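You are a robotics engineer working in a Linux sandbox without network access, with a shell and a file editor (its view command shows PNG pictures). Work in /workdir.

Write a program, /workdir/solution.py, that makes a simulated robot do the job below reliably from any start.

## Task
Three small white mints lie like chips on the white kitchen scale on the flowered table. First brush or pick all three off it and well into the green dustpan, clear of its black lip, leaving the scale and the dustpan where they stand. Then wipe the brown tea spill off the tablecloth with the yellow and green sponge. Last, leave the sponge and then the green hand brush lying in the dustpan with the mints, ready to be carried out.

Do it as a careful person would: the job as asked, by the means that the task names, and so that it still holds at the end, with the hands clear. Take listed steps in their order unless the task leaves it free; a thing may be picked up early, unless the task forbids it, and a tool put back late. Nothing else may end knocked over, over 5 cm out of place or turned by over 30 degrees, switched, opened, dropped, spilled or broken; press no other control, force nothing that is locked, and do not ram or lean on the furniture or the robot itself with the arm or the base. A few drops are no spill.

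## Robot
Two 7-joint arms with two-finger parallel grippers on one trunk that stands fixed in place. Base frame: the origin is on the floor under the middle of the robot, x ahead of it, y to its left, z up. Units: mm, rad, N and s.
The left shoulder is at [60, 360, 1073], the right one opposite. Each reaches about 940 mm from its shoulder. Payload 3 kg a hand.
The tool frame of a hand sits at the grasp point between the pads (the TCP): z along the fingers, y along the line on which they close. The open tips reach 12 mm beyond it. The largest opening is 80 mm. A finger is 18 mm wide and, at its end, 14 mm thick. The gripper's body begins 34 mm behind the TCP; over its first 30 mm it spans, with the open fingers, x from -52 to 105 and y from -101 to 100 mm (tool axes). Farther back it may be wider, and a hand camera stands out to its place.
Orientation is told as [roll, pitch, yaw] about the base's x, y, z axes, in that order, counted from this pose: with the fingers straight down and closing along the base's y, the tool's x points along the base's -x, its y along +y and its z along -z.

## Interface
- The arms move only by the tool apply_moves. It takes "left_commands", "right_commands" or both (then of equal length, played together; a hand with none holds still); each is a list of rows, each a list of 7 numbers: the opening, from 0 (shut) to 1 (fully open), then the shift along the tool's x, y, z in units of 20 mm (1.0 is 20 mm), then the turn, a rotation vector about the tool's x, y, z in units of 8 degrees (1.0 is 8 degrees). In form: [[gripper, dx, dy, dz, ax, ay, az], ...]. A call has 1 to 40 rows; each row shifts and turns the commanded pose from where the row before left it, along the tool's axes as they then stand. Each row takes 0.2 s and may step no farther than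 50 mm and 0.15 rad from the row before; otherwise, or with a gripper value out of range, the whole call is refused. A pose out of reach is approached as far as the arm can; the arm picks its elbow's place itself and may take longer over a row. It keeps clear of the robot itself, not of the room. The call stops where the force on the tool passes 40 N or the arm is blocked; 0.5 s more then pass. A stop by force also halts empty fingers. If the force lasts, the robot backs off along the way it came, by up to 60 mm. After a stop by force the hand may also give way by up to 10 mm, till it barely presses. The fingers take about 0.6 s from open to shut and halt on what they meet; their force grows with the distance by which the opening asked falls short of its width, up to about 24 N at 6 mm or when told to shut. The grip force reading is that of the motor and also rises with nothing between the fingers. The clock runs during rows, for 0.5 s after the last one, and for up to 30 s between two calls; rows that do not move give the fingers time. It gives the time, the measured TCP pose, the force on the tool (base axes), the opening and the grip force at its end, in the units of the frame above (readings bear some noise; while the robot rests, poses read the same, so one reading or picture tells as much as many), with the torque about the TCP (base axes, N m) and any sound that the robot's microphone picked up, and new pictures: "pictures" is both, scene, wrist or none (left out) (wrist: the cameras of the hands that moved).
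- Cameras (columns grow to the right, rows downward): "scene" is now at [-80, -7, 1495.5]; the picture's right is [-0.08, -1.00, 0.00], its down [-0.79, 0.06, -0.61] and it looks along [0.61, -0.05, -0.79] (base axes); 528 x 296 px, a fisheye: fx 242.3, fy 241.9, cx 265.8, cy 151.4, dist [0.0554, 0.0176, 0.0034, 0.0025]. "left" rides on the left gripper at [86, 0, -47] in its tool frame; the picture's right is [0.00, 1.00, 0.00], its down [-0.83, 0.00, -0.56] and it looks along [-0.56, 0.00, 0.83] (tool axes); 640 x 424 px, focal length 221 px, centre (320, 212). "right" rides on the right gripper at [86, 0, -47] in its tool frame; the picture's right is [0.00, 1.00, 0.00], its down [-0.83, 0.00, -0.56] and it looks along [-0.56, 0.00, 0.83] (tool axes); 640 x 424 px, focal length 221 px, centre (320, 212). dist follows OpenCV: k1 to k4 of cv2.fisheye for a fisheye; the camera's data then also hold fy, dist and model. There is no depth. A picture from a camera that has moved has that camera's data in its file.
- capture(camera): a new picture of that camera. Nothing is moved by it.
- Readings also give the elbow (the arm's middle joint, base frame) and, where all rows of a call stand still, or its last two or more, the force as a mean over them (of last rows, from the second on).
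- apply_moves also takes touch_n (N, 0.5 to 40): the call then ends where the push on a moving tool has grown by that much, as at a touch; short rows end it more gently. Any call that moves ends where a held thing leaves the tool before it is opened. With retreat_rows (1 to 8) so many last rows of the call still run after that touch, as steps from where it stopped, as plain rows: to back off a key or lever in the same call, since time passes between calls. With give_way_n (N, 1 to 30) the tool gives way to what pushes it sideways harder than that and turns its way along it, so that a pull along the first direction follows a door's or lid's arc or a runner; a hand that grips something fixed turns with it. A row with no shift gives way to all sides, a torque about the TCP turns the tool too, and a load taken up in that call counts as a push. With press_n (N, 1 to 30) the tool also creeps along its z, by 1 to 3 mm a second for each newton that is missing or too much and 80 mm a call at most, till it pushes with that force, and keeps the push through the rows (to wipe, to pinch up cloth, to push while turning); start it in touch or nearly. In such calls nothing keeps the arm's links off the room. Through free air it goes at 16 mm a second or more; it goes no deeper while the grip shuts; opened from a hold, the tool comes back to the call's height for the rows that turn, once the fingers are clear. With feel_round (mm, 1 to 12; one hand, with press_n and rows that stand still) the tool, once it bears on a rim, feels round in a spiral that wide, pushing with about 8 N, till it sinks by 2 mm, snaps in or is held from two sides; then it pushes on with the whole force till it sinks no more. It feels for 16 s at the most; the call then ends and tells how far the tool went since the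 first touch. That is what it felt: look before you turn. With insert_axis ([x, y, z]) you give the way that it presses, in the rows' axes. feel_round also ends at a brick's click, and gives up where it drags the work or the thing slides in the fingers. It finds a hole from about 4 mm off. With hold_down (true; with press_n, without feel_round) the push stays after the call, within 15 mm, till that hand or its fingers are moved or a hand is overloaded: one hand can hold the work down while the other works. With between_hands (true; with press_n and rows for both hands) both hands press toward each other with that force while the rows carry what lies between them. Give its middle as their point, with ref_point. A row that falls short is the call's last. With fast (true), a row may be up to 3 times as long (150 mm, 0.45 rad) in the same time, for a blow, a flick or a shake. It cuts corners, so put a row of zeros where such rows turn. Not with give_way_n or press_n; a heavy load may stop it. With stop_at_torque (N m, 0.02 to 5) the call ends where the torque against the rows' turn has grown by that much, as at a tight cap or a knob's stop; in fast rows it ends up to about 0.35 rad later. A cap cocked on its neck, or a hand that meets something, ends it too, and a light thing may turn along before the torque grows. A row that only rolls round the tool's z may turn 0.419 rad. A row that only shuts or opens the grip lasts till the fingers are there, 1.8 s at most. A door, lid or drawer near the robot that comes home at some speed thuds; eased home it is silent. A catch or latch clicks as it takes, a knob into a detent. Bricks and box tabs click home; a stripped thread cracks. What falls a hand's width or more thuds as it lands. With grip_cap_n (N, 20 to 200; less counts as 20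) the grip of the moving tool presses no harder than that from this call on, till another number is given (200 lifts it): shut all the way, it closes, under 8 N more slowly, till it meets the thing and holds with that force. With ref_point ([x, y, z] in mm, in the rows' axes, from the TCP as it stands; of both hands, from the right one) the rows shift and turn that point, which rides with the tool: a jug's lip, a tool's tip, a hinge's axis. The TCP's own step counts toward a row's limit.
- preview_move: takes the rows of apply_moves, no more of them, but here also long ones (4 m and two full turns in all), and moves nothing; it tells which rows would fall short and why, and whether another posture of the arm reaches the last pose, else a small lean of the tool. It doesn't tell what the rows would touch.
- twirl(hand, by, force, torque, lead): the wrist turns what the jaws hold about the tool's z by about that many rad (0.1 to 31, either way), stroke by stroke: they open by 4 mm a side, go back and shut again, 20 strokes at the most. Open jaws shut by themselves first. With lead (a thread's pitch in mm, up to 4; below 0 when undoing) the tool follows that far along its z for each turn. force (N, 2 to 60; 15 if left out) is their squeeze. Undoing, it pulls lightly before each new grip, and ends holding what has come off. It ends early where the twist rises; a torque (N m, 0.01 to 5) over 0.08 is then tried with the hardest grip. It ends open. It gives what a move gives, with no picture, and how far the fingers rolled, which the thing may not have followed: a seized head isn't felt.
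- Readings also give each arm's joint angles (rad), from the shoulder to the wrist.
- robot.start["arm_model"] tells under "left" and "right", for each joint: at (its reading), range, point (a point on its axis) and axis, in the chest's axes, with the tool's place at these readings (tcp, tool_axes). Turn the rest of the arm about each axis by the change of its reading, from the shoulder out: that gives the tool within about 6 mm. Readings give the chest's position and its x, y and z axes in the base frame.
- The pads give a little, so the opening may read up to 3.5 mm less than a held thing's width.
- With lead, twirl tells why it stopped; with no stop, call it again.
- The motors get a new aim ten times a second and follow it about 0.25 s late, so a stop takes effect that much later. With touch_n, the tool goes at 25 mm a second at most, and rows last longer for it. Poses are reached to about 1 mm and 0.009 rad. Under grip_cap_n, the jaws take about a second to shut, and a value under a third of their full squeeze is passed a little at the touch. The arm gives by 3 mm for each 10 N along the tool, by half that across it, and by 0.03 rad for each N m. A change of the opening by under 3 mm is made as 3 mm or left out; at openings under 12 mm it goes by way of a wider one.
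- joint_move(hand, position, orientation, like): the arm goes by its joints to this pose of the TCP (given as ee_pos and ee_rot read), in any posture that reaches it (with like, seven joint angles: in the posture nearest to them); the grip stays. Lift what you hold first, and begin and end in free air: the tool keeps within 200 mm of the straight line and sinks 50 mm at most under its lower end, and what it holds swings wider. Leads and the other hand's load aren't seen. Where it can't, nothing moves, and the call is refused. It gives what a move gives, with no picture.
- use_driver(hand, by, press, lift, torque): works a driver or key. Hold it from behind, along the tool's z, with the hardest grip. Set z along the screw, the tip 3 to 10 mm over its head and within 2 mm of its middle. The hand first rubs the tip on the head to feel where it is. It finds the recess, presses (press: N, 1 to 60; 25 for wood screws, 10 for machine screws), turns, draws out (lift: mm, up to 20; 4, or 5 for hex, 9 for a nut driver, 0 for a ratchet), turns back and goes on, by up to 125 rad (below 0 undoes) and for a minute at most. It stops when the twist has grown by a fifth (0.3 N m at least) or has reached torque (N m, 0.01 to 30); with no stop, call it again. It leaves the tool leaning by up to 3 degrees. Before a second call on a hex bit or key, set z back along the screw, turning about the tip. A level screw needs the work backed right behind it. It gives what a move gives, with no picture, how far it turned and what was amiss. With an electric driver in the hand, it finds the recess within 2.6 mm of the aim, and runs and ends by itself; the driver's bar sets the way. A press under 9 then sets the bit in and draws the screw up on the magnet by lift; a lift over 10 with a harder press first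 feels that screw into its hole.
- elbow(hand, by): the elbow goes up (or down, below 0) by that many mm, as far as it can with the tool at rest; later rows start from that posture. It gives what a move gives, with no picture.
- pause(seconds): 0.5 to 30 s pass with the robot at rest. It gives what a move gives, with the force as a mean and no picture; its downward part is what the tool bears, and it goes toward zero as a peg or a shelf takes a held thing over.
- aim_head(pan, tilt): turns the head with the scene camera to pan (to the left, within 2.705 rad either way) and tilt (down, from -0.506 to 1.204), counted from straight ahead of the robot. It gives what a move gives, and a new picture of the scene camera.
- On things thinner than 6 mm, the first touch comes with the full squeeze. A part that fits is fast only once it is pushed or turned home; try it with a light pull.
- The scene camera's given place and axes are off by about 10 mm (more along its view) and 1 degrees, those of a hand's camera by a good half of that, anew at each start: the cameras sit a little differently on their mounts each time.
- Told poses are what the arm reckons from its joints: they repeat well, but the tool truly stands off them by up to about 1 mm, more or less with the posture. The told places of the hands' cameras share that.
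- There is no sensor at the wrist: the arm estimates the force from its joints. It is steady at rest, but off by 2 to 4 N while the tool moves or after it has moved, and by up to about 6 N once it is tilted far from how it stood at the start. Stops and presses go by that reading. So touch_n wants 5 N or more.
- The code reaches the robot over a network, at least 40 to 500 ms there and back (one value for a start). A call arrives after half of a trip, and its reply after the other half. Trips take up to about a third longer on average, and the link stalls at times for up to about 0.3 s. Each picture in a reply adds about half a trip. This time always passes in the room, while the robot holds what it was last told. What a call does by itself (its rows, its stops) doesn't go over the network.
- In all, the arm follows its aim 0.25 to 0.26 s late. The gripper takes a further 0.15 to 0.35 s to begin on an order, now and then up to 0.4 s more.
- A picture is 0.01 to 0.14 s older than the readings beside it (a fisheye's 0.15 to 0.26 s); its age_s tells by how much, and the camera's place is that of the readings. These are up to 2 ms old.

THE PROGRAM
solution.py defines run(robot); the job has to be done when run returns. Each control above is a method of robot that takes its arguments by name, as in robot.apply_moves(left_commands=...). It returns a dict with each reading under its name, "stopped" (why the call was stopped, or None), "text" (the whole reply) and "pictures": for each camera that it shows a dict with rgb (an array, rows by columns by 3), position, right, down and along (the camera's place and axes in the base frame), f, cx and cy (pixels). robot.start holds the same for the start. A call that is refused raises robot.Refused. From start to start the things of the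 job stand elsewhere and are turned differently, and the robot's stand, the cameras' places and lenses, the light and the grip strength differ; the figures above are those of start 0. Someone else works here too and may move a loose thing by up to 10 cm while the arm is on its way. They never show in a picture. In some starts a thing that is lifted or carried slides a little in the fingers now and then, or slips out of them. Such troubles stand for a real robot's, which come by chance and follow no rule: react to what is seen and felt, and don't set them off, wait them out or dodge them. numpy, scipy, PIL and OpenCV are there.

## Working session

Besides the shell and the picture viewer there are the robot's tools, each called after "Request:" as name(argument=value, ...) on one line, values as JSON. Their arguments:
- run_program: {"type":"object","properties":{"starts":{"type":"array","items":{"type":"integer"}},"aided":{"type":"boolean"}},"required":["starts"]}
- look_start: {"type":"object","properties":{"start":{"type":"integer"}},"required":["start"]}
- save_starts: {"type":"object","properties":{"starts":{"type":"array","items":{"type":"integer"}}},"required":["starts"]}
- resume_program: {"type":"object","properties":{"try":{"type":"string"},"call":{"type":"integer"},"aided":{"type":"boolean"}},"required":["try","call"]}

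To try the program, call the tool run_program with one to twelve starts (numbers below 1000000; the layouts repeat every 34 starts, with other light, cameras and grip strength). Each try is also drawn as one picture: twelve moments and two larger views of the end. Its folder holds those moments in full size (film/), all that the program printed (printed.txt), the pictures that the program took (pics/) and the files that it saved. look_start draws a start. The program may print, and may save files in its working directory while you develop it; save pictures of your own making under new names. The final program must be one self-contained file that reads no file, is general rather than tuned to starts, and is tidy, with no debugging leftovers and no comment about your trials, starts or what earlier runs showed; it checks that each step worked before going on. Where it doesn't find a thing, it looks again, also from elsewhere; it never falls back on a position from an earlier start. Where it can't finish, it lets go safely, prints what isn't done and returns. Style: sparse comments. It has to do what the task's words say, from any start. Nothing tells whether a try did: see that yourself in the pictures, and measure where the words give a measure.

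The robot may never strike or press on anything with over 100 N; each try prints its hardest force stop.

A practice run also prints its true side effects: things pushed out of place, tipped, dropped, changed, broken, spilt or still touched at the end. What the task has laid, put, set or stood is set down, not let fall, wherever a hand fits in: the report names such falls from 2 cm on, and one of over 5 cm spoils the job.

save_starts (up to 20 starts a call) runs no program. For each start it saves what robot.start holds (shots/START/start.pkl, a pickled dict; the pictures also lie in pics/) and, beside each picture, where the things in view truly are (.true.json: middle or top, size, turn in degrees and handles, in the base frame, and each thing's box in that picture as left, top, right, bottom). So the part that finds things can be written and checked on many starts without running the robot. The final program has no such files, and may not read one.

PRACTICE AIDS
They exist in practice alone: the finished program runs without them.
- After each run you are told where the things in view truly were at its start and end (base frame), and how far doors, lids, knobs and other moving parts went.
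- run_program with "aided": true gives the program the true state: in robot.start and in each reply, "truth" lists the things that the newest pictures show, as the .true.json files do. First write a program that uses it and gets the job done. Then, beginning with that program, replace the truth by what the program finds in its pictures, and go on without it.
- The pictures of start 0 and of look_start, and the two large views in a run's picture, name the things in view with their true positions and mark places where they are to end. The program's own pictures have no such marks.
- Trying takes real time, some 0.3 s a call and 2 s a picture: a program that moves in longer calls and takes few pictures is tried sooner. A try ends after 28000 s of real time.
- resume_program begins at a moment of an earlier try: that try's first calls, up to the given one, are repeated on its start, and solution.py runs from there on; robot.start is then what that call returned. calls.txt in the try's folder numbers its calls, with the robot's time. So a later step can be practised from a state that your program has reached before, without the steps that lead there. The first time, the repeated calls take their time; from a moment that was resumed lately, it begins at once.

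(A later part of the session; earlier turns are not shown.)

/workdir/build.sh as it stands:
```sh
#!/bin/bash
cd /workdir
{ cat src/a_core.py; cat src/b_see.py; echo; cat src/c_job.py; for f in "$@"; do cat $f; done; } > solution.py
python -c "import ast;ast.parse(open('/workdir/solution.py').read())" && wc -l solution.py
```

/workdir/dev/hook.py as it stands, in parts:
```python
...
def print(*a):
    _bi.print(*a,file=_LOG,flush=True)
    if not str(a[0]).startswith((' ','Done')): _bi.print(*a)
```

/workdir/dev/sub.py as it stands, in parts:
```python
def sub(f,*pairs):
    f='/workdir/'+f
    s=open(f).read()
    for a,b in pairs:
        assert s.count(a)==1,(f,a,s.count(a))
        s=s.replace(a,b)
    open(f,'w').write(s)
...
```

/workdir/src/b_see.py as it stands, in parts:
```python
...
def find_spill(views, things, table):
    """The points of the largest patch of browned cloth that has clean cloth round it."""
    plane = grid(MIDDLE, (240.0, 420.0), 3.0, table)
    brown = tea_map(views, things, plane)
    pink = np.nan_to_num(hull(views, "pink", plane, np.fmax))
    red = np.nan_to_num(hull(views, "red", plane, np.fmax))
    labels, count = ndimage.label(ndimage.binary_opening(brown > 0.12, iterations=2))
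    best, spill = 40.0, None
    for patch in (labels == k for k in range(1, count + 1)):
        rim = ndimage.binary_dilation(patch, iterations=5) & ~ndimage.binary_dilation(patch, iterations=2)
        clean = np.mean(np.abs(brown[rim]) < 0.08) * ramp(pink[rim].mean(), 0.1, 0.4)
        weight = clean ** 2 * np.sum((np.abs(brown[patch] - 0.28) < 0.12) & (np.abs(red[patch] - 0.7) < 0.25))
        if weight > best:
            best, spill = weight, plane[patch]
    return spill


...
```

```bash
cd /workdir && for f in dev/hook.py dev/sub.py dev/h.py dev/vm.py dev/moves.py; do echo "#### $f"; cat $f; done
```

```text
#### dev/hook.py


# ---- dev hook ----
import pickle as _pk, time as _tm
_DEV=dict(views=[],truth=None)
def _fmt(p): return '(%.0f %.0f %.1f) yaw %.0f pitch %.0f'%(*p.at,p.yaw,p.pitch)
def _tr(names=('mint','sponge','hand brush','dustpan')):
    T=_DEV['truth'] or []
    return [(t['name'][:6],t['centre'],t.get('yaw'),t.get('tilt')) for t in T if t['name'] in names]
_send=Arm.send
def _s(self,rows,**o):
    t=_tm.time(); r=_send(self,rows,**o); d=self.reading
    print('  %6.1f %s %d rows %s -> %s gap %.1f gf %.1f F %s %s [%.0fs]'%(d['time'],self.name[0],len(rows),o or '',_fmt(self.pose),self.gap,self.read('grip_force'),self.read('wrist_force'),('STOP '+r[:90]) if r else 'elb %.0f'%self.read('elbow')[2],_tm.time()-t))
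    return r
Arm.send=_s
def _look(self):
    r=self.robot.capture(camera=self.name); pic=r['pictures'][self.name]
    _DEV['truth']=r.get('truth')
    ld=self.load and dict(shape=self.load.thing.shape.name,at=self.load.thing.at,yaw=self.load.thing.yaw,g=(self.load.grasp.at,self.load.grasp.yaw,self.load.grasp.pitch))
    _DEV['views'].append(dict(arm=self.name,pic=pic,gap=self.gap,at=self.pose.at,yaw=self.pose.yaw,axes=self.axes,truth=r.get('truth'),load=ld,mount=self.mount,tag=''))
    print('  look',len(_DEV['views'])-1,_tr())
    return View(self,pic)
Arm.look=_look
def _wrapf(name,show):
    f=globals()[name]
    def g(*a,**k):
        t=_tm.time(); r=f(*a,**k); print(' *',name,show(r),'[%.1fs]'%(_tm.time()-t)); return r
    globals()[name]=g
_wrapf('fit',lambda r:(r.shape.name,r.at.round(1).tolist(),round(r.yaw,1),round(r.score,2)))
_wrapf('find_mints',lambda r:[(m.at.round(1).tolist(),round(m.score,3)) for m in r])
_wrapf('find_spill',lambda r:None if r is None else (len(r),r.min(0).round().tolist(),r.max(0).round().tolist()))
_wrapf('calibrate',lambda r:r)
_wrapf('still_there',lambda r:r)
def _wrapm(name,show):
    f=getattr(Job,name)
    def g(*a,**k):
        t=_tm.time(); r=f(*a,**k); print(' *',name,show(r),'[%.1fs]'%(_tm.time()-t)); return r
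    setattr(Job,name,g)
_wrapm('plan_strokes',lambda r:[(_fmt(a),_fmt(b)) for a,b in r])
_wrapm('tea_left',len)
_ch=Job.choose
def _choose(self,arm,options,gap,floor,load=None,*a,**k):
    t=_tm.time(); r=_ch(self,arm,options,gap,floor,load,*a,**k)
    print(' * choose',arm.name,r and (_fmt(r),'room %.1f slack %.0f'%(self.room([r],gap,floor,load)[0],arm.slack(r))),'[%.1fs]'%(_tm.time()-t)); return r
Job.choose=_choose
_sb=Job.stow_brush
def _stow(self):
    _sb(self); self.observe(self.things['dustpan'].world((80,0,0)),4,220.)
Job.stow_brush=_stow
_run=run
def run(robot):
    try: _run(robot)
    finally:
        _pk.dump(_DEV['views'],open('views.pkl','wb')); _LOG.close()
import builtins as _bi
_LOG=open('log.txt','w')
def print(*a):
    _bi.print(*a,file=_LOG,flush=True)
    if not str(a[0]).startswith((' ','Done')): _bi.print(*a)
#### dev/sub.py
def sub(f,*pairs):
    f='/workdir/'+f
    s=open(f).read()
    for a,b in pairs:
        assert s.count(a)==1,(f,a,s.count(a))
        s=s.replace(a,b)
    open(f,'w').write(s)
def between(f,a,b,new):
    f='/workdir/'+f
    s=open(f).read(); i=s.index(a); j=s.index(b,i) if b else len(s)
    open(f,'w').write(s[:i]+new+s[j:])
#### dev/h.py
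import pickle,sys,time,os,numpy as np,cv2
src=open('/workdir/src/a_core.py').read()+open('/workdir/src/b_see.py').read()
exec(compile(src,'src','exec'))
RUNS=['006_start%d'%s for s in (1,4,5,6,10,11,12,13,16,34)]
class FA:
    def __init__(s,n): s.name=n; s.mount=np.zeros(6); s.load=None
def load(run,cal=True):
    S=pickle.load(open(f'/workdir/runs/{run}/views.pkl','rb'))
    A={n:FA(n) for n in ('left','right')}
    V=[]
    for d in S:
        a=A[d['arm']]; ax=d['axes']
        a.pose=Pose(np.array(d['at']),heading(ax[:,1])-90,float(np.degrees(np.arcsin(ax[2,0])))); a.gap=d['gap']; a.load=d.get('load')
        v=View(a,d['pic']); v.rgb=d['pic']['rgb']; v.truth=d.get('truth'); v.tag=d.get('tag'); V.append(v)
    z=750
    if cal:
        f=f'/workdir/runs/{run}/cal.pkl'
        if cal!='new' and os.path.exists(f): z,A['left'].mount,A['right'].mount=pickle.load(open(f,'rb'))
        else:
            z=calibrate(list(A.values()),[V[i] for i in (2,3,4,5,12,13,14,15)],750.)
            pickle.dump((z,A['left'].mount,A['right'].mount),open(f,'wb'))
    return V,z
def truth(V,name,upto=None):
    out=None
    for v in V[:upto]:
        t=[t for t in v.truth if t['name']==name]
        if t and (name!='mint' or len(t)==3): out=t
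    return out
def rgb_at(v,P):
    return cv2.remap(v.rgb,np.clip(v.pixels(P),-9,9999).astype(np.float32),None,cv2.INTER_LINEAR)[...,::-1]
def tile(rows,f='/workdir/dev/m.png',s=1):
    def c(a):
        a=np.nan_to_num(np.asarray(a))
        if a.dtype!=np.uint8: a=(np.clip(a,0,1)*255).astype(np.uint8)
        if a.ndim==2: a=np.dstack([a]*3)
        return np.pad(a,((1,1),(1,1),(0,0)),constant_values=128)
    R=[np.hstack([c(a) for a in r]) for r in rows]
    w=max(r.shape[1] for r in R)
    M=np.vstack([np.pad(r,((0,0),(0,w-r.shape[1]),(0,0))) for r in R])
    cv2.imwrite(f,cv2.resize(M,None,fx=s,fy=s,interpolation=cv2.INTER_AREA if s<1 else cv2.INTER_NEAREST))
SH={s.name:s for s in (MINT,SPONGE,BRUSH)}
def load2(run):
    S=pickle.load(open(f'/workdir/runs/{run}/views.pkl','rb'))
    A={n:FA(n) for n in ('left','right')}; V=[]
    for d in S:
        a=A[d['arm']]; ax=d['axes']; a.mount=d['mount']
        a.pose=Pose(np.array(d['at']),d['yaw'],float(np.degrees(np.arcsin(ax[2,0])))); a.gap=d['gap']; l=d['load']
        a.load=l and Load(Thing(SH[l['shape']],l['at'],l['yaw']),Pose(*l['g']))
        v=View(a,d['pic']); v.rgb=d['pic']['rgb']; v.truth=d.get('truth'); v.load=a.load; V.append(v)
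    return V
#### dev/vm.py
import pickle,sys,cv2,numpy as np
# vm.py cols scale run:idx,idx ...
ims=[]
for a in sys.argv[3:]:
    d,ii=a.split(':'); S=pickle.load(open(f'runs/{d}/views.pkl','rb'))
    for i in ii.split(','):
        im=S[int(i)]['pic']['rgb'][...,::-1].copy(); cv2.putText(im,f"{d} {i} {S[int(i)].get('tag','')}",(3,16),0,.6,(0,255,255),2); ims.append(im)
c=int(sys.argv[1])
while len(ims)%c: ims.append(ims[0]*0)
M=np.vstack([np.hstack(ims[i:i+c]) for i in range(0,len(ims),c)]); s=float(sys.argv[2])
cv2.imwrite('dev/m.png',cv2.resize(M,None,fx=s,fy=s,interpolation=cv2.INTER_AREA))
#### dev/moves.py
import pickle,sys,glob,numpy as np
for run in sys.argv[1:]:
    S=pickle.load(open(run+'/views.pkl','rb')); last={}; out=[]
    for i,d in enumerate(S):
        T=d['truth'] or []
        cur={}
        for t in T:
            if t['name'] in('mint','sponge','hand brush','dustpan','kitchen scale'): cur.setdefault(t['name'],[]).append(t['centre'])
        for k,v in cur.items():
            new=[c for c in v if all(np.linalg.norm(np.array(c)-o)>3 for o in last.get(k,[]))]
            if new and len(last.get(k,[]))>=(3 if k=='mint' else 1): out.append((i,k[:6],[[int(x) for x in c] for c in new],'hand',d['at'].round().astype(int).tolist()))
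            last.setdefault(k,[]).extend(new)
    print(run.split('/')[-1]); [print('   ',o) for o in out]
```

```bash
cd /workdir && python - <<'E'
import sys; sys.path.insert(0,'dev')
from sub import *
sub('src/b_see.py',("best, spill = 40.0, None","best, spill = 120.0, None"))
E
./build.sh dev/hook.py
```

```text
1017 solution.py
```

Request:
run_program(starts=[2,7,8,10,11,14,15,16,17,18,19,35], aided=true)

```text
start 2: the program ran to its end; ended at 340 s after 143 calls; force stops 0; side effects: none; picture: runs/009_start2/film.png
truly, at the start (base frame, mm): mint middle [477.0, -151.0, 771.0], turned 64.0 degrees; dustpan middle [550.0, 242.0, 782.0], turned 90.0 degrees; mint middle [555.0, -230.0, 771.0], turned -167.0 degrees; mint middle [605.0, -172.0, 771.0], turned 28.0 degrees; sponge middle [506.0, 13.0, 766.0]; hand brush middle [750.0, 110.0, 789.0], turned 90.0 degrees; kitchen scale middle [570.0, -160.0, 759.0], turned 90.0 degrees; kitchen scale tare button middle [656.0, -105.0, 769.0], slid to -0.0 (shut 0.0, open 2.0); single paper bucket middle [853.0, -141.0, 824.0], turned 101.0 degrees; plastic bag middle [784.0, -365.0, 760.0]; marker pen middle [800.0, 290.0, 759.0], turned 102.0 degrees; paper bucket middle [748.0, -550.0, 840.0], turned 90.0 degrees; paper bucket middle [748.0, -550.0, 832.0], turned 30.0 degrees; paper bucket middle [748.0, -550.0, 824.0], turned 105.0 degrees; packing sleeve middle [748.0, -550.0, 845.0]; tied handle middle [772.0, 515.0, 836.0]
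truly, at the end (base frame, mm): mint middle [460.0, 261.0, 757.0], turned 159.0 degrees; dustpan middle [550.0, 242.0, 782.0], turned 90.0 degrees; mint middle [478.0, 237.0, 756.0], turned 56.0 degrees; sponge middle [607.0, 320.0, 770.0]; hand brush middle [518.0, 274.0, 792.0], turned -14.0 degrees
truly, parts that move: kitchen scale tare button slides from 0 (shut) to 2 (open) mm: -0 at the start, -0 to -0 on the way, -0 at the end

start 7: the program ran to its end; ended at 352 s after 153 calls; force stops 0; side effects: none; picture: runs/009_start7/film.png
truly, at the start (base frame, mm): mint middle [545.0, -282.0, 771.0], turned 114.0 degrees; dustpan middle [550.0, 142.0, 782.0], turned 90.0 degrees; mint middle [482.0, -228.0, 771.0], turned -99.0 degrees; mint middle [625.0, -227.0, 771.0], turned 123.0 degrees; sponge middle [470.0, -80.0, 766.0]; hand brush middle [750.0, 10.0, 789.0], turned 90.0 degrees; kitchen scale middle [570.0, -260.0, 759.0], turned 90.0 degrees; kitchen scale tare button middle [656.0, -205.0, 769.0], slid to -0.0 (shut 0.0, open 2.0); single paper bucket middle [853.0, -241.0, 824.0], turned 101.0 degrees; marker pen middle [800.0, 190.0, 759.0], turned 102.0 degrees; plastic bag middle [784.0, -465.0, 760.0]; tied handle middle [772.0, 415.0, 836.0]; paper bucket middle [748.0, -650.0, 840.0], turned 90.0 degrees; paper bucket middle [748.0, -650.0, 832.0], turned 30.0 degrees; paper bucket middle [748.0, -650.0, 824.0], turned 105.0 degrees; packing sleeve middle [748.0, -650.0, 845.0]
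truly, at the end (base frame, mm): mint middle [452.0, 161.0, 757.0], turned 56.0 degrees; dustpan middle [550.0, 142.0, 782.0], turned 90.0 degrees; mint middle [476.0, 133.0, 756.0], turned 159.0 degrees; sponge middle [607.0, 221.0, 770.0]; hand brush middle [517.0, 174.0, 792.0], turned -13.0 degrees
truly, parts that move: kitchen scale tare button slides from 0 (shut) to 2 (open) mm: -0 at the start, -0 to -0 on the way, -0 at the end
Setback: the mint is no longer there

start 8: the program ran to its end; ended at 307 s after 143 calls; force stops 0; side effects: none; picture: runs/009_start8/film.png
truly, at the start (base frame, mm): mint middle [619.0, -256.0, 771.0], turned 110.0 degrees; dustpan middle [550.0, 192.0, 782.0], turned 90.0 degrees; mint middle [547.0, -242.0, 771.0], turned 71.0 degrees; mint middle [569.0, -276.0, 771.0], turned 53.0 degrees; sponge middle [510.0, -44.0, 766.0]; hand brush middle [750.0, 60.0, 789.0], turned 90.0 degrees; paper bucket middle [748.0, -600.0, 840.0], turned 90.0 degrees; paper bucket middle [748.0, -600.0, 832.0], turned 30.0 degrees; kitchen scale middle [570.0, -210.0, 759.0], turned 90.0 degrees; paper bucket middle [748.0, -600.0, 824.0], turned 105.0 degrees; packing sleeve middle [748.0, -600.0, 845.0]; marker pen middle [800.0, 240.0, 759.0], turned 102.0 degrees; plastic bag middle [784.0, -415.0, 760.0]; kitchen scale tare button middle [656.0, -155.0, 769.0], slid to -0.0 (shut 0.0, open 2.0); tied handle middle [772.0, 465.0, 836.0]; single paper bucket middle [853.0, -191.0, 824.0], turned 101.0 degrees
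truly, at the end (base frame, mm): mint middle [459.0, 212.0, 757.0], turned -141.0 degrees; dustpan middle [550.0, 192.0, 782.0], turned 90.0 degrees; mint middle [477.0, 183.0, 756.0], turned 86.0 degrees; sponge middle [607.0, 271.0, 770.0]; hand brush middle [518.0, 225.0, 792.0], turned -14.0 degrees
truly, parts that move: kitchen scale tare button slides from 0 (shut) to 2 (open) mm: -0 at the start, -0 to -0 on the way, -0 at the end

start 10: the program ran to its end; ended at 313 s after 143 calls; force stops 0; side effects: none; picture: runs/009_start10/film.png
truly, at the start (base frame, mm): mint middle [556.0, -140.0, 771.0], turned 169.0 degrees; dustpan middle [500.0, 192.0, 782.0], turned 90.0 degrees; mint middle [509.0, -136.0, 771.0], turned -121.0 degrees; mint middle [564.0, -287.0, 771.0], turned 60.0 degrees; sponge middle [420.0, -30.0, 766.0]; hand brush middle [700.0, 60.0, 789.0], turned 90.0 degrees; kitchen scale middle [520.0, -210.0, 759.0], turned 90.0 degrees; kitchen scale tare button middle [606.0, -155.0, 769.0], slid to -0.0 (shut 0.0, open 2.0); single paper bucket middle [803.0, -191.0, 824.0], turned 101.0 degrees; marker pen middle [750.0, 240.0, 759.0], turned 102.0 degrees; plastic bag middle [734.0, -415.0, 760.0]; tied handle middle [722.0, 465.0, 836.0]; long loose string middle [876.0, 156.0, 766.0]; long loose string middle [887.0, 174.0, 762.0]; finished bucket middle [720.0, 465.0, 825.0], turned 160.0 degrees; paper bucket middle [698.0, -600.0, 840.0], turned 90.0 degrees
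truly, at the end (base frame, mm): mint middle [429.0, 188.0, 756.0], turned -135.0 degrees; dustpan middle [500.0, 192.0, 782.0], turned 90.0 degrees; mint middle [413.0, 208.0, 757.0], turned 7.0 degrees; sponge middle [558.0, 272.0, 770.0]; hand brush middle [469.0, 224.0, 792.0], turned -13.0 degrees; paper bucket middle [698.0, -600.0, 840.0], turned 90.0 degrees; paper bucket middle [698.0, -600.0, 832.0], turned 30.0 degrees; paper bucket middle [698.0, -600.0, 824.0], turned 105.0 degrees; packing sleeve middle [698.0, -600.0, 845.0]
truly, parts that move: kitchen scale tare button slides from 0 (shut) to 2 (open) mm: -0 at the start, -0 to -0 on the way, -0 at the end

start 11: the program ran to its end; ended at 361 s after 158 calls; force stops 0; side effects: mint was let fall 5 cm into its place; picture: runs/009_start11/film.png
truly, at the start (base frame, mm): mint middle [537.0, -103.0, 771.0], turned 87.0 degrees; dustpan middle [600.0, 242.0, 782.0], turned 90.0 degrees; mint middle [621.0, -217.0, 771.0], turned 173.0 degrees; mint middle [616.0, -154.0, 771.0], turned 28.0 degrees; sponge middle [543.0, 4.0, 766.0]; hand brush middle [800.0, 110.0, 789.0], turned 90.0 degrees; kitchen scale middle [620.0, -160.0, 759.0], turned 90.0 degrees; kitchen scale tare button middle [706.0, -105.0, 769.0], slid to -0.0 (shut 0.0, open 2.0)
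truly, at the end (base frame, mm): mint middle [533.0, 232.0, 756.0], turned 111.0 degrees; dustpan middle [600.0, 242.0, 782.0], turned 90.0 degrees; mint middle [510.0, 262.0, 757.0], turned 133.0 degrees; sponge middle [659.0, 321.0, 770.0]; hand brush middle [569.0, 275.0, 792.0], turned -14.0 degrees
truly, parts that move: kitchen scale tare button slides from 0 (shut) to 2 (open) mm: -0 at the start, -0 to -0 on the way, -0 at the end
Setback: the mint slipped out

start 14: the program ran to its end; ended at 350 s after 163 calls; force stops 0; side effects: none; picture: runs/009_start14/film.png
truly, at the start (base frame, mm): mint middle [478.0, -145.0, 771.0], turned -93.0 degrees; dustpan middle [550.0, 192.0, 782.0], turned 90.0 degrees; mint middle [499.0, -288.0, 771.0], turned 147.0 degrees; mint middle [501.0, -260.0, 771.0], turned -2.0 degrees; sponge middle [446.0, -32.0, 766.0]; hand brush middle [750.0, 60.0, 789.0], turned 90.0 degrees; paper bucket middle [748.0, -600.0, 840.0], turned 90.0 degrees; paper bucket middle [748.0, -600.0, 832.0], turned 30.0 degrees; paper bucket middle [748.0, -600.0, 824.0], turned 105.0 degrees; packing sleeve middle [748.0, -600.0, 845.0]; kitchen scale middle [570.0, -210.0, 759.0], turned 90.0 degrees; marker pen middle [800.0, 240.0, 759.0], turned 102.0 degrees; plastic bag middle [784.0, -415.0, 760.0]; kitchen scale tare button middle [656.0, -155.0, 769.0], slid to -0.0 (shut 0.0, open 2.0); single paper bucket middle [853.0, -191.0, 824.0], turned 101.0 degrees
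truly, at the end (base frame, mm): mint middle [478.0, 180.0, 756.0], turned -62.0 degrees; dustpan middle [550.0, 192.0, 782.0], turned 90.0 degrees; mint middle [470.0, 246.0, 757.0], turned 170.0 degrees; mint middle [462.0, 211.0, 757.0], turned 80.0 degrees; sponge middle [608.0, 271.0, 770.0]; hand brush middle [519.0, 224.0, 792.0], turned -14.0 degrees
truly, parts that move: kitchen scale tare button slides from 0 (shut) to 2 (open) mm: -0 at the start, -0 to -0 on the way, -0 at the end
Setback: the mint is no longer there

start 15: the program ran to its end; ended at 365 s after 152 calls; force stops 0; side effects: none; picture: runs/009_start15/film.png
truly, at the start (base frame, mm): mint middle [522.0, -268.0, 771.0], turned -175.0 degrees; dustpan middle [550.0, 192.0, 782.0], turned 90.0 degrees; mint middle [540.0, -176.0, 771.0], turned -156.0 degrees; mint middle [473.0, -246.0, 771.0], turned 95.0 degrees; sponge middle [512.0, -60.0, 766.0]; hand brush middle [750.0, 59.0, 789.0], turned 90.0 degrees; kitchen scale middle [570.0, -210.0, 759.0], turned 90.0 degrees; kitchen scale tare button middle [656.0, -155.0, 769.0], slid to -0.0 (shut 0.0, open 2.0); marker pen middle [800.0, 240.0, 759.0], turned 102.0 degrees; tied handle middle [772.0, 464.0, 836.0]; finished bucket middle [770.0, 465.0, 825.0], turned 160.0 degrees; single paper bucket middle [853.0, -192.0, 824.0], turned 100.0 degrees; long loose string middle [926.0, 156.0, 766.0]; long loose string middle [938.0, 174.0, 762.0]; plastic bag middle [784.0, -416.0, 760.0]; long loose string middle [941.0, 290.0, 759.0]
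truly, at the end (base frame, mm): dustpan middle [550.0, 192.0, 782.0], turned 90.0 degrees; mint middle [477.0, 179.0, 756.0], turned -124.0 degrees; mint middle [458.0, 210.0, 757.0], turned -169.0 degrees; sponge middle [606.0, 270.0, 770.0]; hand brush middle [518.0, 223.0, 792.0], turned -14.0 degrees
truly, parts that move: kitchen scale tare button slides from 0 (shut) to 2 (open) mm: -0 at the start, -0 to -0 on the way, -0 at the end

start 16: the program ran to its end; ended at 326 s after 143 calls; force stops 0; side effects: none; picture: runs/009_start16/film.png
truly, at the start (base frame, mm): mint middle [453.0, -251.0, 771.0], turned 56.0 degrees; dustpan middle [500.0, 142.0, 782.0], turned 90.0 degrees; mint middle [482.0, -254.0, 771.0], turned 12.0 degrees; mint middle [475.0, -313.0, 771.0], turned 156.0 degrees; sponge middle [403.0, -92.0, 766.0]; hand brush middle [700.0, 10.0, 789.0], turned 90.0 degrees; kitchen scale middle [520.0, -260.0, 759.0], turned 90.0 degrees; marker pen middle [750.0, 190.0, 759.0], turned 102.0 degrees; kitchen scale tare button middle [606.0, -205.0, 769.0], slid to -0.0 (shut 0.0, open 2.0); single paper bucket middle [803.0, -241.0, 824.0], turned 101.0 degrees; tied handle middle [722.0, 415.0, 836.0]; long loose string middle [876.0, 106.0, 766.0]; finished bucket middle [720.0, 415.0, 825.0], turned 160.0 degrees; long loose string middle [887.0, 124.0, 762.0]; long loose string middle [878.0, 28.0, 760.0]; plastic bag middle [734.0, -465.0, 760.0]
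truly, at the end (base frame, mm): mint middle [404.0, 163.0, 757.0], turned -143.0 degrees; dustpan middle [500.0, 142.0, 782.0], turned 90.0 degrees; mint middle [424.0, 133.0, 756.0], turned 52.0 degrees; sponge middle [556.0, 222.0, 770.0]; hand brush middle [466.0, 174.0, 792.0], turned -13.0 degrees; kitchen scale middle [520.0, -260.0, 759.0], turned 90.0 degrees; paper bucket middle [698.0, -650.0, 840.0], turned 90.0 degrees; paper bucket middle [698.0, -650.0, 832.0], turned 30.0 degrees; paper bucket middle [698.0, -650.0, 824.0], turned 105.0 degrees; packing sleeve middle [698.0, -650.0, 845.0]
truly, parts that move: kitchen scale tare button slides from 0 (shut) to 2 (open) mm: -0 at the start, -0 to -0 on the way, -0 at the end

start 17: the program ran to its end; ended at 313 s after 152 calls; force stops 0; side effects: none; picture: runs/009_start17/film.png
truly, at the start (base frame, mm): mint middle [477.0, -161.0, 771.0], turned -118.0 degrees; dustpan middle [550.0, 242.0, 782.0], turned 90.0 degrees; mint middle [584.0, -141.0, 771.0], turned -39.0 degrees; mint middle [578.0, -108.0, 771.0], turned -12.0 degrees; sponge middle [464.0, -4.0, 766.0]; hand brush middle [750.0, 110.0, 789.0], turned 90.0 degrees; kitchen scale middle [570.0, -160.0, 759.0], turned 90.0 degrees; kitchen scale tare button middle [656.0, -105.0, 769.0], slid to -0.0 (shut 0.0, open 2.0); single paper bucket middle [853.0, -141.0, 824.0], turned 101.0 degrees; plastic bag middle [784.0, -365.0, 760.0]
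truly, at the end (base frame, mm): dustpan middle [550.0, 242.0, 782.0], turned 90.0 degrees; mint middle [478.0, 236.0, 756.0], turned -15.0 degrees; mint middle [459.0, 261.0, 757.0], turned 75.0 degrees; sponge middle [609.0, 320.0, 770.0]; hand brush middle [519.0, 274.0, 792.0], turned -14.0 degrees
truly, parts that move: kitchen scale tare button slides from 0 (shut) to 2 (open) mm: -0 at the start, -0 to -0 on the way, -0 at the end

start 18: the program ran to its end; ended at 298 s after 144 calls; force stops 0; side effects: none; picture: runs/009_start18/film.png
truly, at the start (base frame, mm): mint middle [565.0, -309.0, 771.0], turned 69.0 degrees; dustpan middle [550.0, 142.0, 782.0], turned 90.0 degrees; mint middle [610.0, -257.0, 771.0], turned -39.0 degrees; mint middle [570.0, -270.0, 771.0], turned 12.0 degrees; sponge middle [516.0, -104.0, 766.0]; hand brush middle [750.0, 10.0, 789.0], turned 90.0 degrees; marker pen middle [800.0, 190.0, 759.0], turned 102.0 degrees; kitchen scale middle [570.0, -260.0, 759.0], turned 90.0 degrees; tied handle middle [772.0, 415.0, 836.0]; finished bucket middle [770.0, 415.0, 825.0], turned 160.0 degrees; kitchen scale tare button middle [656.0, -205.0, 769.0], slid to -0.0 (shut 0.0, open 2.0)
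truly, at the end (base frame, mm): dustpan middle [550.0, 142.0, 782.0], turned 90.0 degrees; mint middle [478.0, 132.0, 756.0], turned 0.0 degrees; mint middle [453.0, 161.0, 757.0], turned -50.0 degrees; sponge middle [609.0, 222.0, 770.0]; hand brush middle [518.0, 176.0, 792.0], turned -13.0 degrees
truly, parts that move: kitchen scale tare button slides from 0 (shut) to 2 (open) mm: -0 at the start, -0 to -0 on the way, -0 at the end

start 19: the program ran to its end; ended at 382 s after 152 calls; force stops 0; side effects: none; picture: runs/009_start19/film.png
truly, at the start (base frame, mm): mint middle [625.0, -271.0, 771.0], turned -154.0 degrees; dustpan middle [550.0, 192.0, 782.0], turned 90.0 degrees; mint middle [559.0, -140.0, 771.0], turned -173.0 degrees; mint middle [547.0, -204.0, 771.0], turned 120.0 degrees; sponge middle [450.0, -33.0, 766.0]; hand brush middle [725.0, 116.0, 789.0], turned -89.0 degrees; kitchen scale middle [570.0, -210.0, 759.0], turned 90.0 degrees; kitchen scale tare button middle [656.0, -155.0, 769.0], slid to -0.0 (shut 0.0, open 2.0); single paper bucket middle [853.0, -192.0, 824.0], turned 100.0 degrees; tied handle middle [772.0, 464.0, 836.0]; marker pen middle [800.0, 240.0, 759.0], turned 102.0 degrees; plastic bag middle [784.0, -416.0, 760.0]; finished bucket middle [770.0, 465.0, 825.0], turned 160.0 degrees; paper bucket middle [748.0, -600.0, 840.0], turned 90.0 degrees; paper bucket middle [748.0, -600.0, 832.0], turned 30.0 degrees; paper bucket middle [748.0, -600.0, 824.0], turned 105.0 degrees
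truly, at the end (base frame, mm): mint middle [470.0, 246.0, 757.0], turned -130.0 degrees; dustpan middle [550.0, 192.0, 782.0], turned 90.0 degrees; mint middle [478.0, 180.0, 756.0], turned -145.0 degrees; mint middle [460.0, 211.0, 757.0], turned -139.0 degrees; sponge middle [609.0, 270.0, 770.0]; hand brush middle [518.0, 223.0, 792.0], turned -13.0 degrees
truly, parts that move: kitchen scale tare button slides from 0 (shut) to 2 (open) mm: -0 at the start, -0 to -0 on the way, -0 at the end

start 35: the program ran to its end; ended at 321 s after 153 calls; force stops 0; side effects: none; picture: runs/009_start35/film.png
truly, at the start (base frame, mm): mint middle [506.0, -288.0, 771.0], turned -46.0 degrees; dustpan middle [550.0, 192.0, 782.0], turned 90.0 degrees; mint middle [481.0, -175.0, 771.0], turned -128.0 degrees; mint middle [553.0, -135.0, 771.0], turned 148.0 degrees; sponge middle [491.0, -46.0, 766.0]; hand brush middle [750.0, 60.0, 789.0], turned 90.0 degrees; kitchen scale middle [570.0, -210.0, 759.0], turned 90.0 degrees; marker pen middle [800.0, 240.0, 759.0], turned 102.0 degrees; tied handle middle [772.0, 465.0, 836.0]; kitchen scale tare button middle [656.0, -155.0, 769.0], slid to -0.0 (shut 0.0, open 2.0); finished bucket middle [770.0, 465.0, 825.0], turned 160.0 degrees
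truly, at the end (base frame, mm): dustpan middle [550.0, 192.0, 782.0], turned 90.0 degrees; mint middle [458.0, 210.0, 757.0], turned -32.0 degrees; mint middle [475.0, 181.0, 756.0], turned 176.0 degrees; sponge middle [607.0, 269.0, 770.0]; hand brush middle [518.0, 221.0, 792.0], turned -14.0 degrees
truly, parts that move: kitchen scale tare button slides from 0 (shut) to 2 (open) mm: -0 at the start, -0 to -0 on the way, -0 at the end
```

```bash
cd /workdir && grep -n "Setback" -B22 -A40 runs/009_start11/log.txt | cut -c1-230; python dev/moves.py runs/009_start11 runs/009_start7 runs/009_start14
```

```text
58- * choose right ('(509 262 769.2) yaw 171 pitch 0', 'room 7.0 slack 33') [0.3s]
59-    98.7 r 5 rows  -> (616 -153 831.8) yaw 65 pitch 0 gap 10.5 gf 16.1 F [0.5, -1.6, -1.2] elb 1309 [3s]
60-   103.5 r 20 rows  -> (508 262 831.7) yaw 171 pitch 0 gap 10.5 gf 16.5 F [0.1, -1.3, -1.4] elb 1158 [6s]
61-   105.0 r 4 rows  -> (509 262 799.1) yaw 171 pitch 0 gap 10.5 gf 16.1 F [-1.2, -0.4, -1.9] elb 1138 [2s]
62-   107.0 r 6 rows {'touch_n': 8.0} -> (509 262 782.9) yaw 171 pitch 0 gap 10.5 gf 16.3 F [0.1, -0.7, -0.1] elb 1128 [3s]
63-   110.1 r 12 rows {'touch_n': 6.0} -> (508 262 769.0) yaw 171 pitch -1 gap 10.5 gf 16.3 F [0.0, -2.9, 0.2] elb 1119 [4s]
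64-   111.4 r 1 rows {'grip_cap_n': 20.0} -> (508 262 769.1) yaw 171 pitch -1 gap 25.4 gf 0.0 F [0.0, -2.8, 0.3] elb 1119 [2s]
65-   113.6 r 7 rows  -> (509 262 828.8) yaw 171 pitch -1 gap 25.4 gf 0.0 F [-1.1, -1.9, -0.8] elb 1155 [2s]
66- * choose right ('(621 -215 780.4) yaw 59 pitch 0', 'room 82.9 slack 164') [0.0s]
67- * choose right ('(521 286 769.2) yaw 59 pitch 0', 'room 6.4 slack 7') [0.4s]
68-   115.3 r 3 rows  -> (508 262 859.8) yaw 171 pitch -1 gap 35.4 gf 0.1 F [-0.3, -0.8, -1.0] elb 1171 [1s]
69-   119.7 r 18 rows  -> (621 -215 860.6) yaw 60 pitch 0 gap 35.4 gf 0.1 F [-1.1, -1.1, -1.1] elb 1329 [3s]
70-   121.1 r 3 rows  -> (621 -215 822.4) yaw 59 pitch 0 gap 35.4 gf 0.0 F [-1.1, -0.9, -1.3] elb 1312 [1s]
71-  look 13 [('mint', [533.0, 232.0, 756.0], 111.0, 0), ('dustpa', [600.0, 242.0, 782.0], 90.0, 0), ('mint', [621.0, -217.0, 771.0], 173.0, 0), ('sponge', [543.0, 4.0, 766.0], None, None), ('hand b', [800.0, 110.0, 789.0], 90.0, 
72-   124.2 r 10 rows {'touch_n': 8.0} -> (621 -215 790.8) yaw 60 pitch 0 gap 35.4 gf 0.1 F [-0.5, -1.2, 1.3] elb 1295 [2s]
73-   126.7 r 9 rows {'touch_n': 6.0} -> (621 -215 780.6) yaw 60 pitch 0 gap 35.4 gf 0.1 F [-1.6, -2.3, 0.7] elb 1289 [2s]
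74-   128.5 r 1 rows {'grip_cap_n': 20.0} -> (621 -215 780.6) yaw 60 pitch -0 gap 10.3 gf 17.1 F [-1.0, -1.2, 0.5] elb 1289 [2s]
75- * choose right ('(521 286 769.2) yaw 59 pitch 0', 'room 6.4 slack 7') [0.4s]
76-   130.7 r 5 rows  -> (621 -215 840.2) yaw 60 pitch -0 gap 10.3 gf 17.1 F [-1.1, -0.4, 0.4] elb 1320 [3s]
77-   136.7 r 24 rows  -> (523 287 840.8) yaw 59 pitch 0 gap 10.0 gf 16.6 F [0.0, -2.3, 0.2] elb 1121 [8s]
78-   138.1 r 4 rows  -> (522 285 798.1) yaw 59 pitch 0 gap 0.0 gf 15.2 F [-2.6, -1.3, -1.5] STOP stopped in row 3 (right hand): the held thing left the tool; the commanded pose is now the [2s]
79-   139.8 r 5 rows  -> (522 286 798.1) yaw 59 pitch 0 gap 0.0 gf 14.9 F [-2.5, -1.3, -1.5] elb 1099 [1s]
80:Setback: the mint slipped out
81-   141.2 r 1 rows {'grip_cap_n': 20.0} -> (522 286 798.2) yaw 59 pitch 0 gap 25.9 gf 0.1 F [-2.7, -1.2, -1.3] elb 1099 [1s]
82-   143.3 r 7 rows  -> (522 286 857.8) yaw 59 pitch 0 gap 25.9 gf 0.0 F [-1.4, -1.2, -1.9] elb 1135 [2s]
83-   149.5 r 27 rows  -> (351 -501 1078.9) yaw 0 pitch -0 gap 25.9 gf 0.0 F [-0.1, -1.7, -1.6] elb 1356 [5s]
84-   152.5 l 11 rows  -> (577 319 918.0) yaw 31 pitch 24 gap 79.9 gf 0.2 F [1.3, -0.1, 2.3] elb 1347 [3s]
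85-  look 14 [('mint', [533.0, 232.0, 756.0], 111.0, 0), ('dustpa', [600.0, 242.0, 782.0], 90.0, 0), ('mint', [522.0, 284.0, 757.0], 175.0, 0), ('mint', [510.0, 262.0, 757.0], 133.0, 0), ('sponge', [543.0, 4.0, 766.0], None, None)
86-   157.2 l 18 rows  -> (530 238 919.8) yaw -79 pitch 8 gap 79.9 gf 0.0 F [1.1, 1.5, -0.1] elb 1381 [4s]
87-  look 15 [('mint', [533.0, 232.0, 756.0], 111.0, 0), ('dustpa', [600.0, 242.0, 782.0], 90.0, 0), ('mint', [522.0, 284.0, 757.0], 175.0, 0), ('mint', [510.0, 262.0, 757.0], 133.0, 0), ('sponge', [543.0, 4.0, 766.0], None, None)
88-   161.3 l 15 rows  -> (463 274 919.7) yaw -169 pitch 20 gap 79.9 gf 0.0 F [-0.2, 0.9, 1.0] elb 1398 [4s]
89-  look 16 [('mint', [533.0, 232.0, 756.0], 111.0, 0), ('dustpa', [600.0, 242.0, 782.0], 90.0, 0), ('mint', [522.0, 284.0, 757.0], 175.0, 0), ('mint', [510.0, 262.0, 757.0], 133.0, 0), ('sponge', [543.0, 4.0, 766.0], None, None)
90- * find_mints [([510.3, 261.2, 752.2], 0.2), ([521.3, 284.2, 752.2], 0.2), ([533.3, 232.2, 752.2], 0.2)] [0.2s]
91-   164.8 l 11 rows  -> (581 221 918.6) yaw -108 pitch 22 gap 79.9 gf 0.0 F [0.2, 1.0, -0.3] elb 1360 [3s]
92-  look 17 [('mint', [533.0, 232.0, 756.0], 111.0, 0), ('dustpa', [600.0, 242.0, 782.0], 90.0, 0), ('mint', [522.0, 284.0, 757.0], 175.0, 0), ('mint', [510.0, 262.0, 757.0], 133.0, 0), ('sponge', [543.0, 4.0, 766.0], None, None)
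93-   169.6 l 17 rows  -> (681 268 918.7) yaw -9 pitch 28 gap 79.9 gf 0.1 F [-0.5, -0.2, -0.2] elb 1250 [5s]
94-  look 18 [('mint', [533.0, 232.0, 756.0], 111.0, 0), ('dustpa', [600.0, 242.0, 782.0], 90.0, 0), ('mint', [522.0, 284.0, 757.0], 175.0, 0), ('mint', [510.0, 262.0, 757.0], 133.0, 0), ('sponge', [543.0, 4.0, 766.0], None, None)
95-   173.7 l 14 rows  -> (613 317 919.0) yaw 72 pitch 14 gap 79.9 gf 0.1 F [0.6, -0.3, 0.5] elb 1356 [4s]
96-  look 19 [('mint', [533.0, 232.0, 756.0], 111.0, 0), ('dustpa', [600.0, 242.0, 782.0], 90.0, 0), ('mint', [522.0, 284.0, 757.0], 175.0, 0), ('mint', [510.0, 262.0, 757.0], 133.0, 0), ('sponge', [543.0, 4.0, 766.0], None, None)
97- * find_mints [([510.5, 261.5, 752.2], 0.2), ([520.5, 284.6, 752.2], 0.2), ([533.5, 232.5, 752.2], 0.2)] [0.2s]
98-Done: putting the mints in the dustpan
99-   177.4 l 12 rows  -> (613 9 967.9) yaw 4 pitch 24 gap 79.9 gf 0.1 F [0.5, 0.2, 0.4] elb 1262 [4s]
100-  look 20 [('mint', [533.0, 232.0, 756.0], 111.0, 0), ('dustpa', [600.0, 242.0, 782.0], 90.0, 0), ('mint', [522.0, 284.0, 757.0], 175.0, 0), ('mint', [510.0, 262.0, 757.0], 133.0, 0), ('sponge', [543.0, 4.0, 766.0], None, None
101-   181.3 l 14 rows  -> (539 26 969.6) yaw -76 pitch -0 gap 79.9 gf 0.1 F [0.4, -0.6, 0.7] elb 1356 [4s]
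102-  look 21 [('dustpa', [600.0, 242.0, 782.0], 90.0, 0), ('mint', [522.0, 284.0, 757.0], 175.0, 0), ('sponge', [543.0, 4.0, 766.0], None, None), ('hand b', [800.0, 110.0, 789.0], 90.0, 0)]
103-   186.5 l 20 rows  -> (491 21 968.9) yaw -196 pitch 20 gap 79.9 gf 0.0 F [0.4, 1.4, 1.3] elb 1383 [4s]
104-  look 22 [('dustpa', [600.0, 242.0, 782.0], 90.0, 0), ('mint', [522.0, 284.0, 757.0], 175.0, 0), ('mint', [510.0, 262.0, 757.0], 133.0, 0), ('sponge', [543.0, 4.0, 766.0], None, None), ('hand b', [800.0, 110.0, 789.0], 90.0, 
105- * fit ('sponge', [543.5, 4.2, 749.2], np.float64(22.3), np.float64(0.92)) [0.0s]
106- * choose left ('(543 4 775.2) yaw 22 pitch 0', 'room 10.0 slack 60') [0.0s]
107-   194.5 l 34 rows  -> (543 4 858.4) yaw 22 pitch 0 gap 79.9 gf 0.0 F [-0.7, 0.0, 1.0] elb 1316 [9s]
108-   195.9 l 3 rows  -> (544 4 835.4) yaw 22 pitch 0 gap 79.9 gf 0.0 F [0.9, -0.7, 0.8] elb 1304 [2s]
109-  look 23 [('dustpa', [600.0, 242.0, 782.0], 90.0, 0), ('mint', [522.0, 284.0, 757.0], 175.0, 0), ('sponge', [543.0, 4.0, 766.0], None, None), ('hand b', [800.0, 110.0, 789.0], 90.0, 0)]
110- * still_there True [0.0s]
111-   200.1 l 15 rows {'touch_n': 8.0} -> (543 4 787.7) yaw 22 pitch 0 gap 79.9 gf 0.1 F [0.2, 0.4, -0.3] elb 1279 [7s]
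112-   203.1 l 11 rows {'touch_n': 6.0} -> (544 4 774.6) yaw 23 pitch 0 gap 79.9 gf 0.0 F [-0.3, -0.6, -0.6] elb 1272 [8s]
113-   204.4 l 1 rows {'grip_cap_n': 40.0} -> (543 5 775.1) yaw 23 pitch 0 gap 42.4 gf 7.1 F [-0.5, -1.1, 0.9] elb 1272 [5s]
114- * plan_strokes [('(670 26 772.1) yaw 15 pitch 0', '(724 40 772.1) yaw 15 pitch 0'), ('(672 51 772.1) yaw 15 pitch 0', '(726 66 772.1) yaw 15 pitch 0'), ('(675 -22 772.1) yaw 15 pitch 0', '(721 -10 772.1) yaw 15 pitch 0')] [3.
115-   208.8 l 4 rows  -> (543 4 807.0) yaw 23 pitch 0 gap 42.4 gf 6.4 F [0.0, 1.5, -0.2] elb 1290 [20s]
116-   211.2 l 8 rows  -> (671 26 807.6) yaw 15 pitch -0 gap 42.1 gf 6.4 F [-0.3, 0.8, 0.9] elb 1228 [12s]
117-   212.5 l 3 rows  -> (670 26 795.7) yaw 15 pitch -0 gap 42.1 gf 6.0 F [-0.3, 0.9, 1.0] elb 1222 [4s]
118-   214.1 l 4 rows {'touch_n': 8.0} -> (670 26 789.8) yaw 15 pitch 0 gap 42.1 gf 6.7 F [0.0, -1.2, 0.6] elb 1218 [7s]
119-   218.5 l 18 rows {'touch_n': 6.0} -> (671 25 772.4) yaw 15 pitch -0 gap 42.4 gf 6.8 F [-0.4, -0.7, 3.1] STOP stopped in row 18 (left hand): the force on the tool changed by as much as was asked; the  [27s]
120-   219.9 l 3 rows  -> (671 26 770.7) yaw 15 pitch 0 gap 42.7 gf 7.5 F [0.2, -0.9, 5.6] elb 1206 [9s]
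009_start11
    (12, 'mint', [[533, 232, 756]], 'hand', [615, -153, 822])
    (14, 'mint', [[522, 284, 757], [510, 262, 757]], 'hand', [577, 319, 918])
    (24, 'sponge', [[672, -45, 865]], 'hand', [672, -47, 874])
    (25, 'sponge', [[740, 1, 865]], 'hand', [741, 0, 874])
    (26, 'sponge', [[659, 321, 770]], 'hand', [769, 57, 970])
    (30, 'hand b', [[569, 275, 792]], 'hand', [548, 270, 969])
009_start7
    (11, 'mint', [[509, -315, 771]], 'hand', [482, -229, 824])
    (17, 'mint', [[452, 161, 757]], 'hand', [510, -316, 824])
    (18, 'mint', [[464, 187, 757], [476, 133, 756]], 'hand', [569, 215, 920])
    (25, 'sponge', [[610, -144, 863]], 'hand', [610, -145, 876])
    (26, 'sponge', [[684, -110, 862]], 'hand', [684, -110, 875])
    (27, 'sponge', [[607, 221, 770]], 'hand', [748, 10, 971])
    (31, 'hand b', [[517, 174, 792]], 'hand', [495, 180, 970])
009_start14
    (11, 'mint', [[534, -160, 771]], 'hand', [480, -144, 824])
    (16, 'mint', [[478, 180, 756]], 'hand', [502, -257, 823])
    (17, 'mint', [[462, 211, 757]], 'hand', [502, -286, 823])
    (18, 'mint', [[470, 246, 757]], 'hand', [568, 265, 921])
    (25, 'sponge', [[614, -92, 863]], 'hand', [613, -94, 875])
    (26, 'sponge', [[695, -59, 862]], 'hand', [696, -60, 875])
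    (27, 'sponge', [[608, 271, 770]], 'hand', [768, 86, 970])
    (31, 'hand b', [[519, 224, 792]], 'hand', [496, 226, 970])
```

View /workdir/runs/009_start11/film.png

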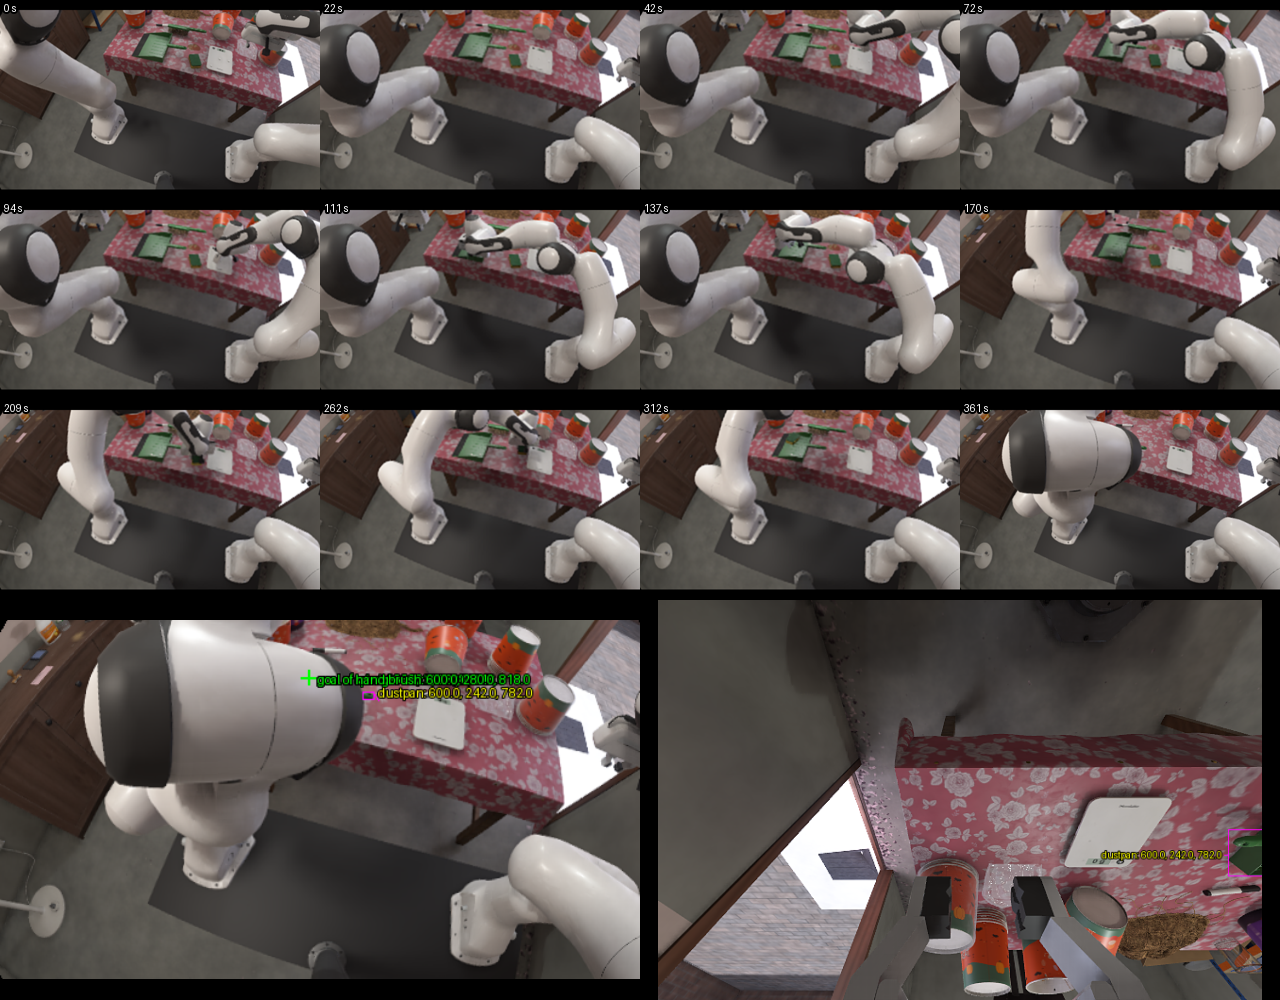

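```bash
cd /workdir && cat > dev/gaps.py <<'E'
import sys,re,glob
for run in sys.argv[1:]:
    cur=None; out=[]
    for l in open(run+'/log.txt'):
        m=re.search(r'gap ([\d.]+) gf (-?[\d.]+)',l)
        if not m: continue
        g,f=float(m[1]),float(m[2])
        if 'grip_cap' in l:
            if cur: out.append(cur)
            cur=[g] if f>2 else None
        elif cur is not None:
            if abs(g-cur[-1] if not isinstance(cur[-1],str) else 9)>(0.05 if g<20 else 0.9): cur.append(g)
            if 'left the tool' in l: cur.append('L')
    print(run.split('/')[-1],out)
E
python dev/gaps.py runs/008* runs/009*
```

```text
008_start1 [[10.6], [9.8], [10.9], [42.0, 'L', 41.2, 'L', 40.0, 'L', 40.0, 41.2], [36.1]]
008_start12 [[10.6, 10.4], [10.8], [10.6], [39.8], [36.0]]
008_start13 [[10.6], [10.8], [10.6], [41.4], [36.1]]
008_start2 [[10.8], [10.5], [10.8], [41.6]]
008_start3 [[10.8], [11.1, 10.8], [10.8], [40.8], [36.0]]
008_start4 [[10.6], [10.6], [10.6, 10.4], [41.9], [36.0]]
008_start5 [[10.8], [10.8, 10.7], [10.7], [41.9], [36.0]]
008_start6 [[10.7], [10.7], [11.0], [41.8], [36.0]]
008_start8 [[10.7], [9.7], [10.4], [40.1]]
008_start9 [[10.8, 10.4], [10.8], [10.2, 9.7], [41.6], [36.0]]
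009_start10 [[10.7], [10.7], [10.9], [41.7, 40.6], [36.1]]
009_start11 [[10.8], [10.5], [10.3, 10.0, 0.0, 'L', 0.0], [42.4], [35.9]]
009_start14 [[10.2], [10.2], [9.6], [41.9], [35.8]]
009_start15 [[10.6], [10.8], [10.6], [41.6], [36.1]]
009_start16 [[10.6], [10.8], [10.8], [41.6], [36.1]]
009_start17 [[10.7], [10.7], [10.9, 10.5], [42.2], [35.9]]
009_start18 [[10.9, 10.2], [10.9], [10.7, 10.2], [41.9], [36.2]]
009_start19 [[10.7], [10.7], [10.7], [38.5, 41.1], [35.9]]
009_start2 [[10.8], [10.8], [10.8], [41.9], [35.9]]
009_start35 [[10.5], [10.1], [10.8], [40.2, 41.3], [36.0]]
009_start7 [[10.9, 10.5], [10.9, 10.5], [10.9, 9.9], [42.2, 41.1], [36.0]]
009_start8 [[10.7, 10.4], [10.6], [10.4], [39.8], [36.0]]
```

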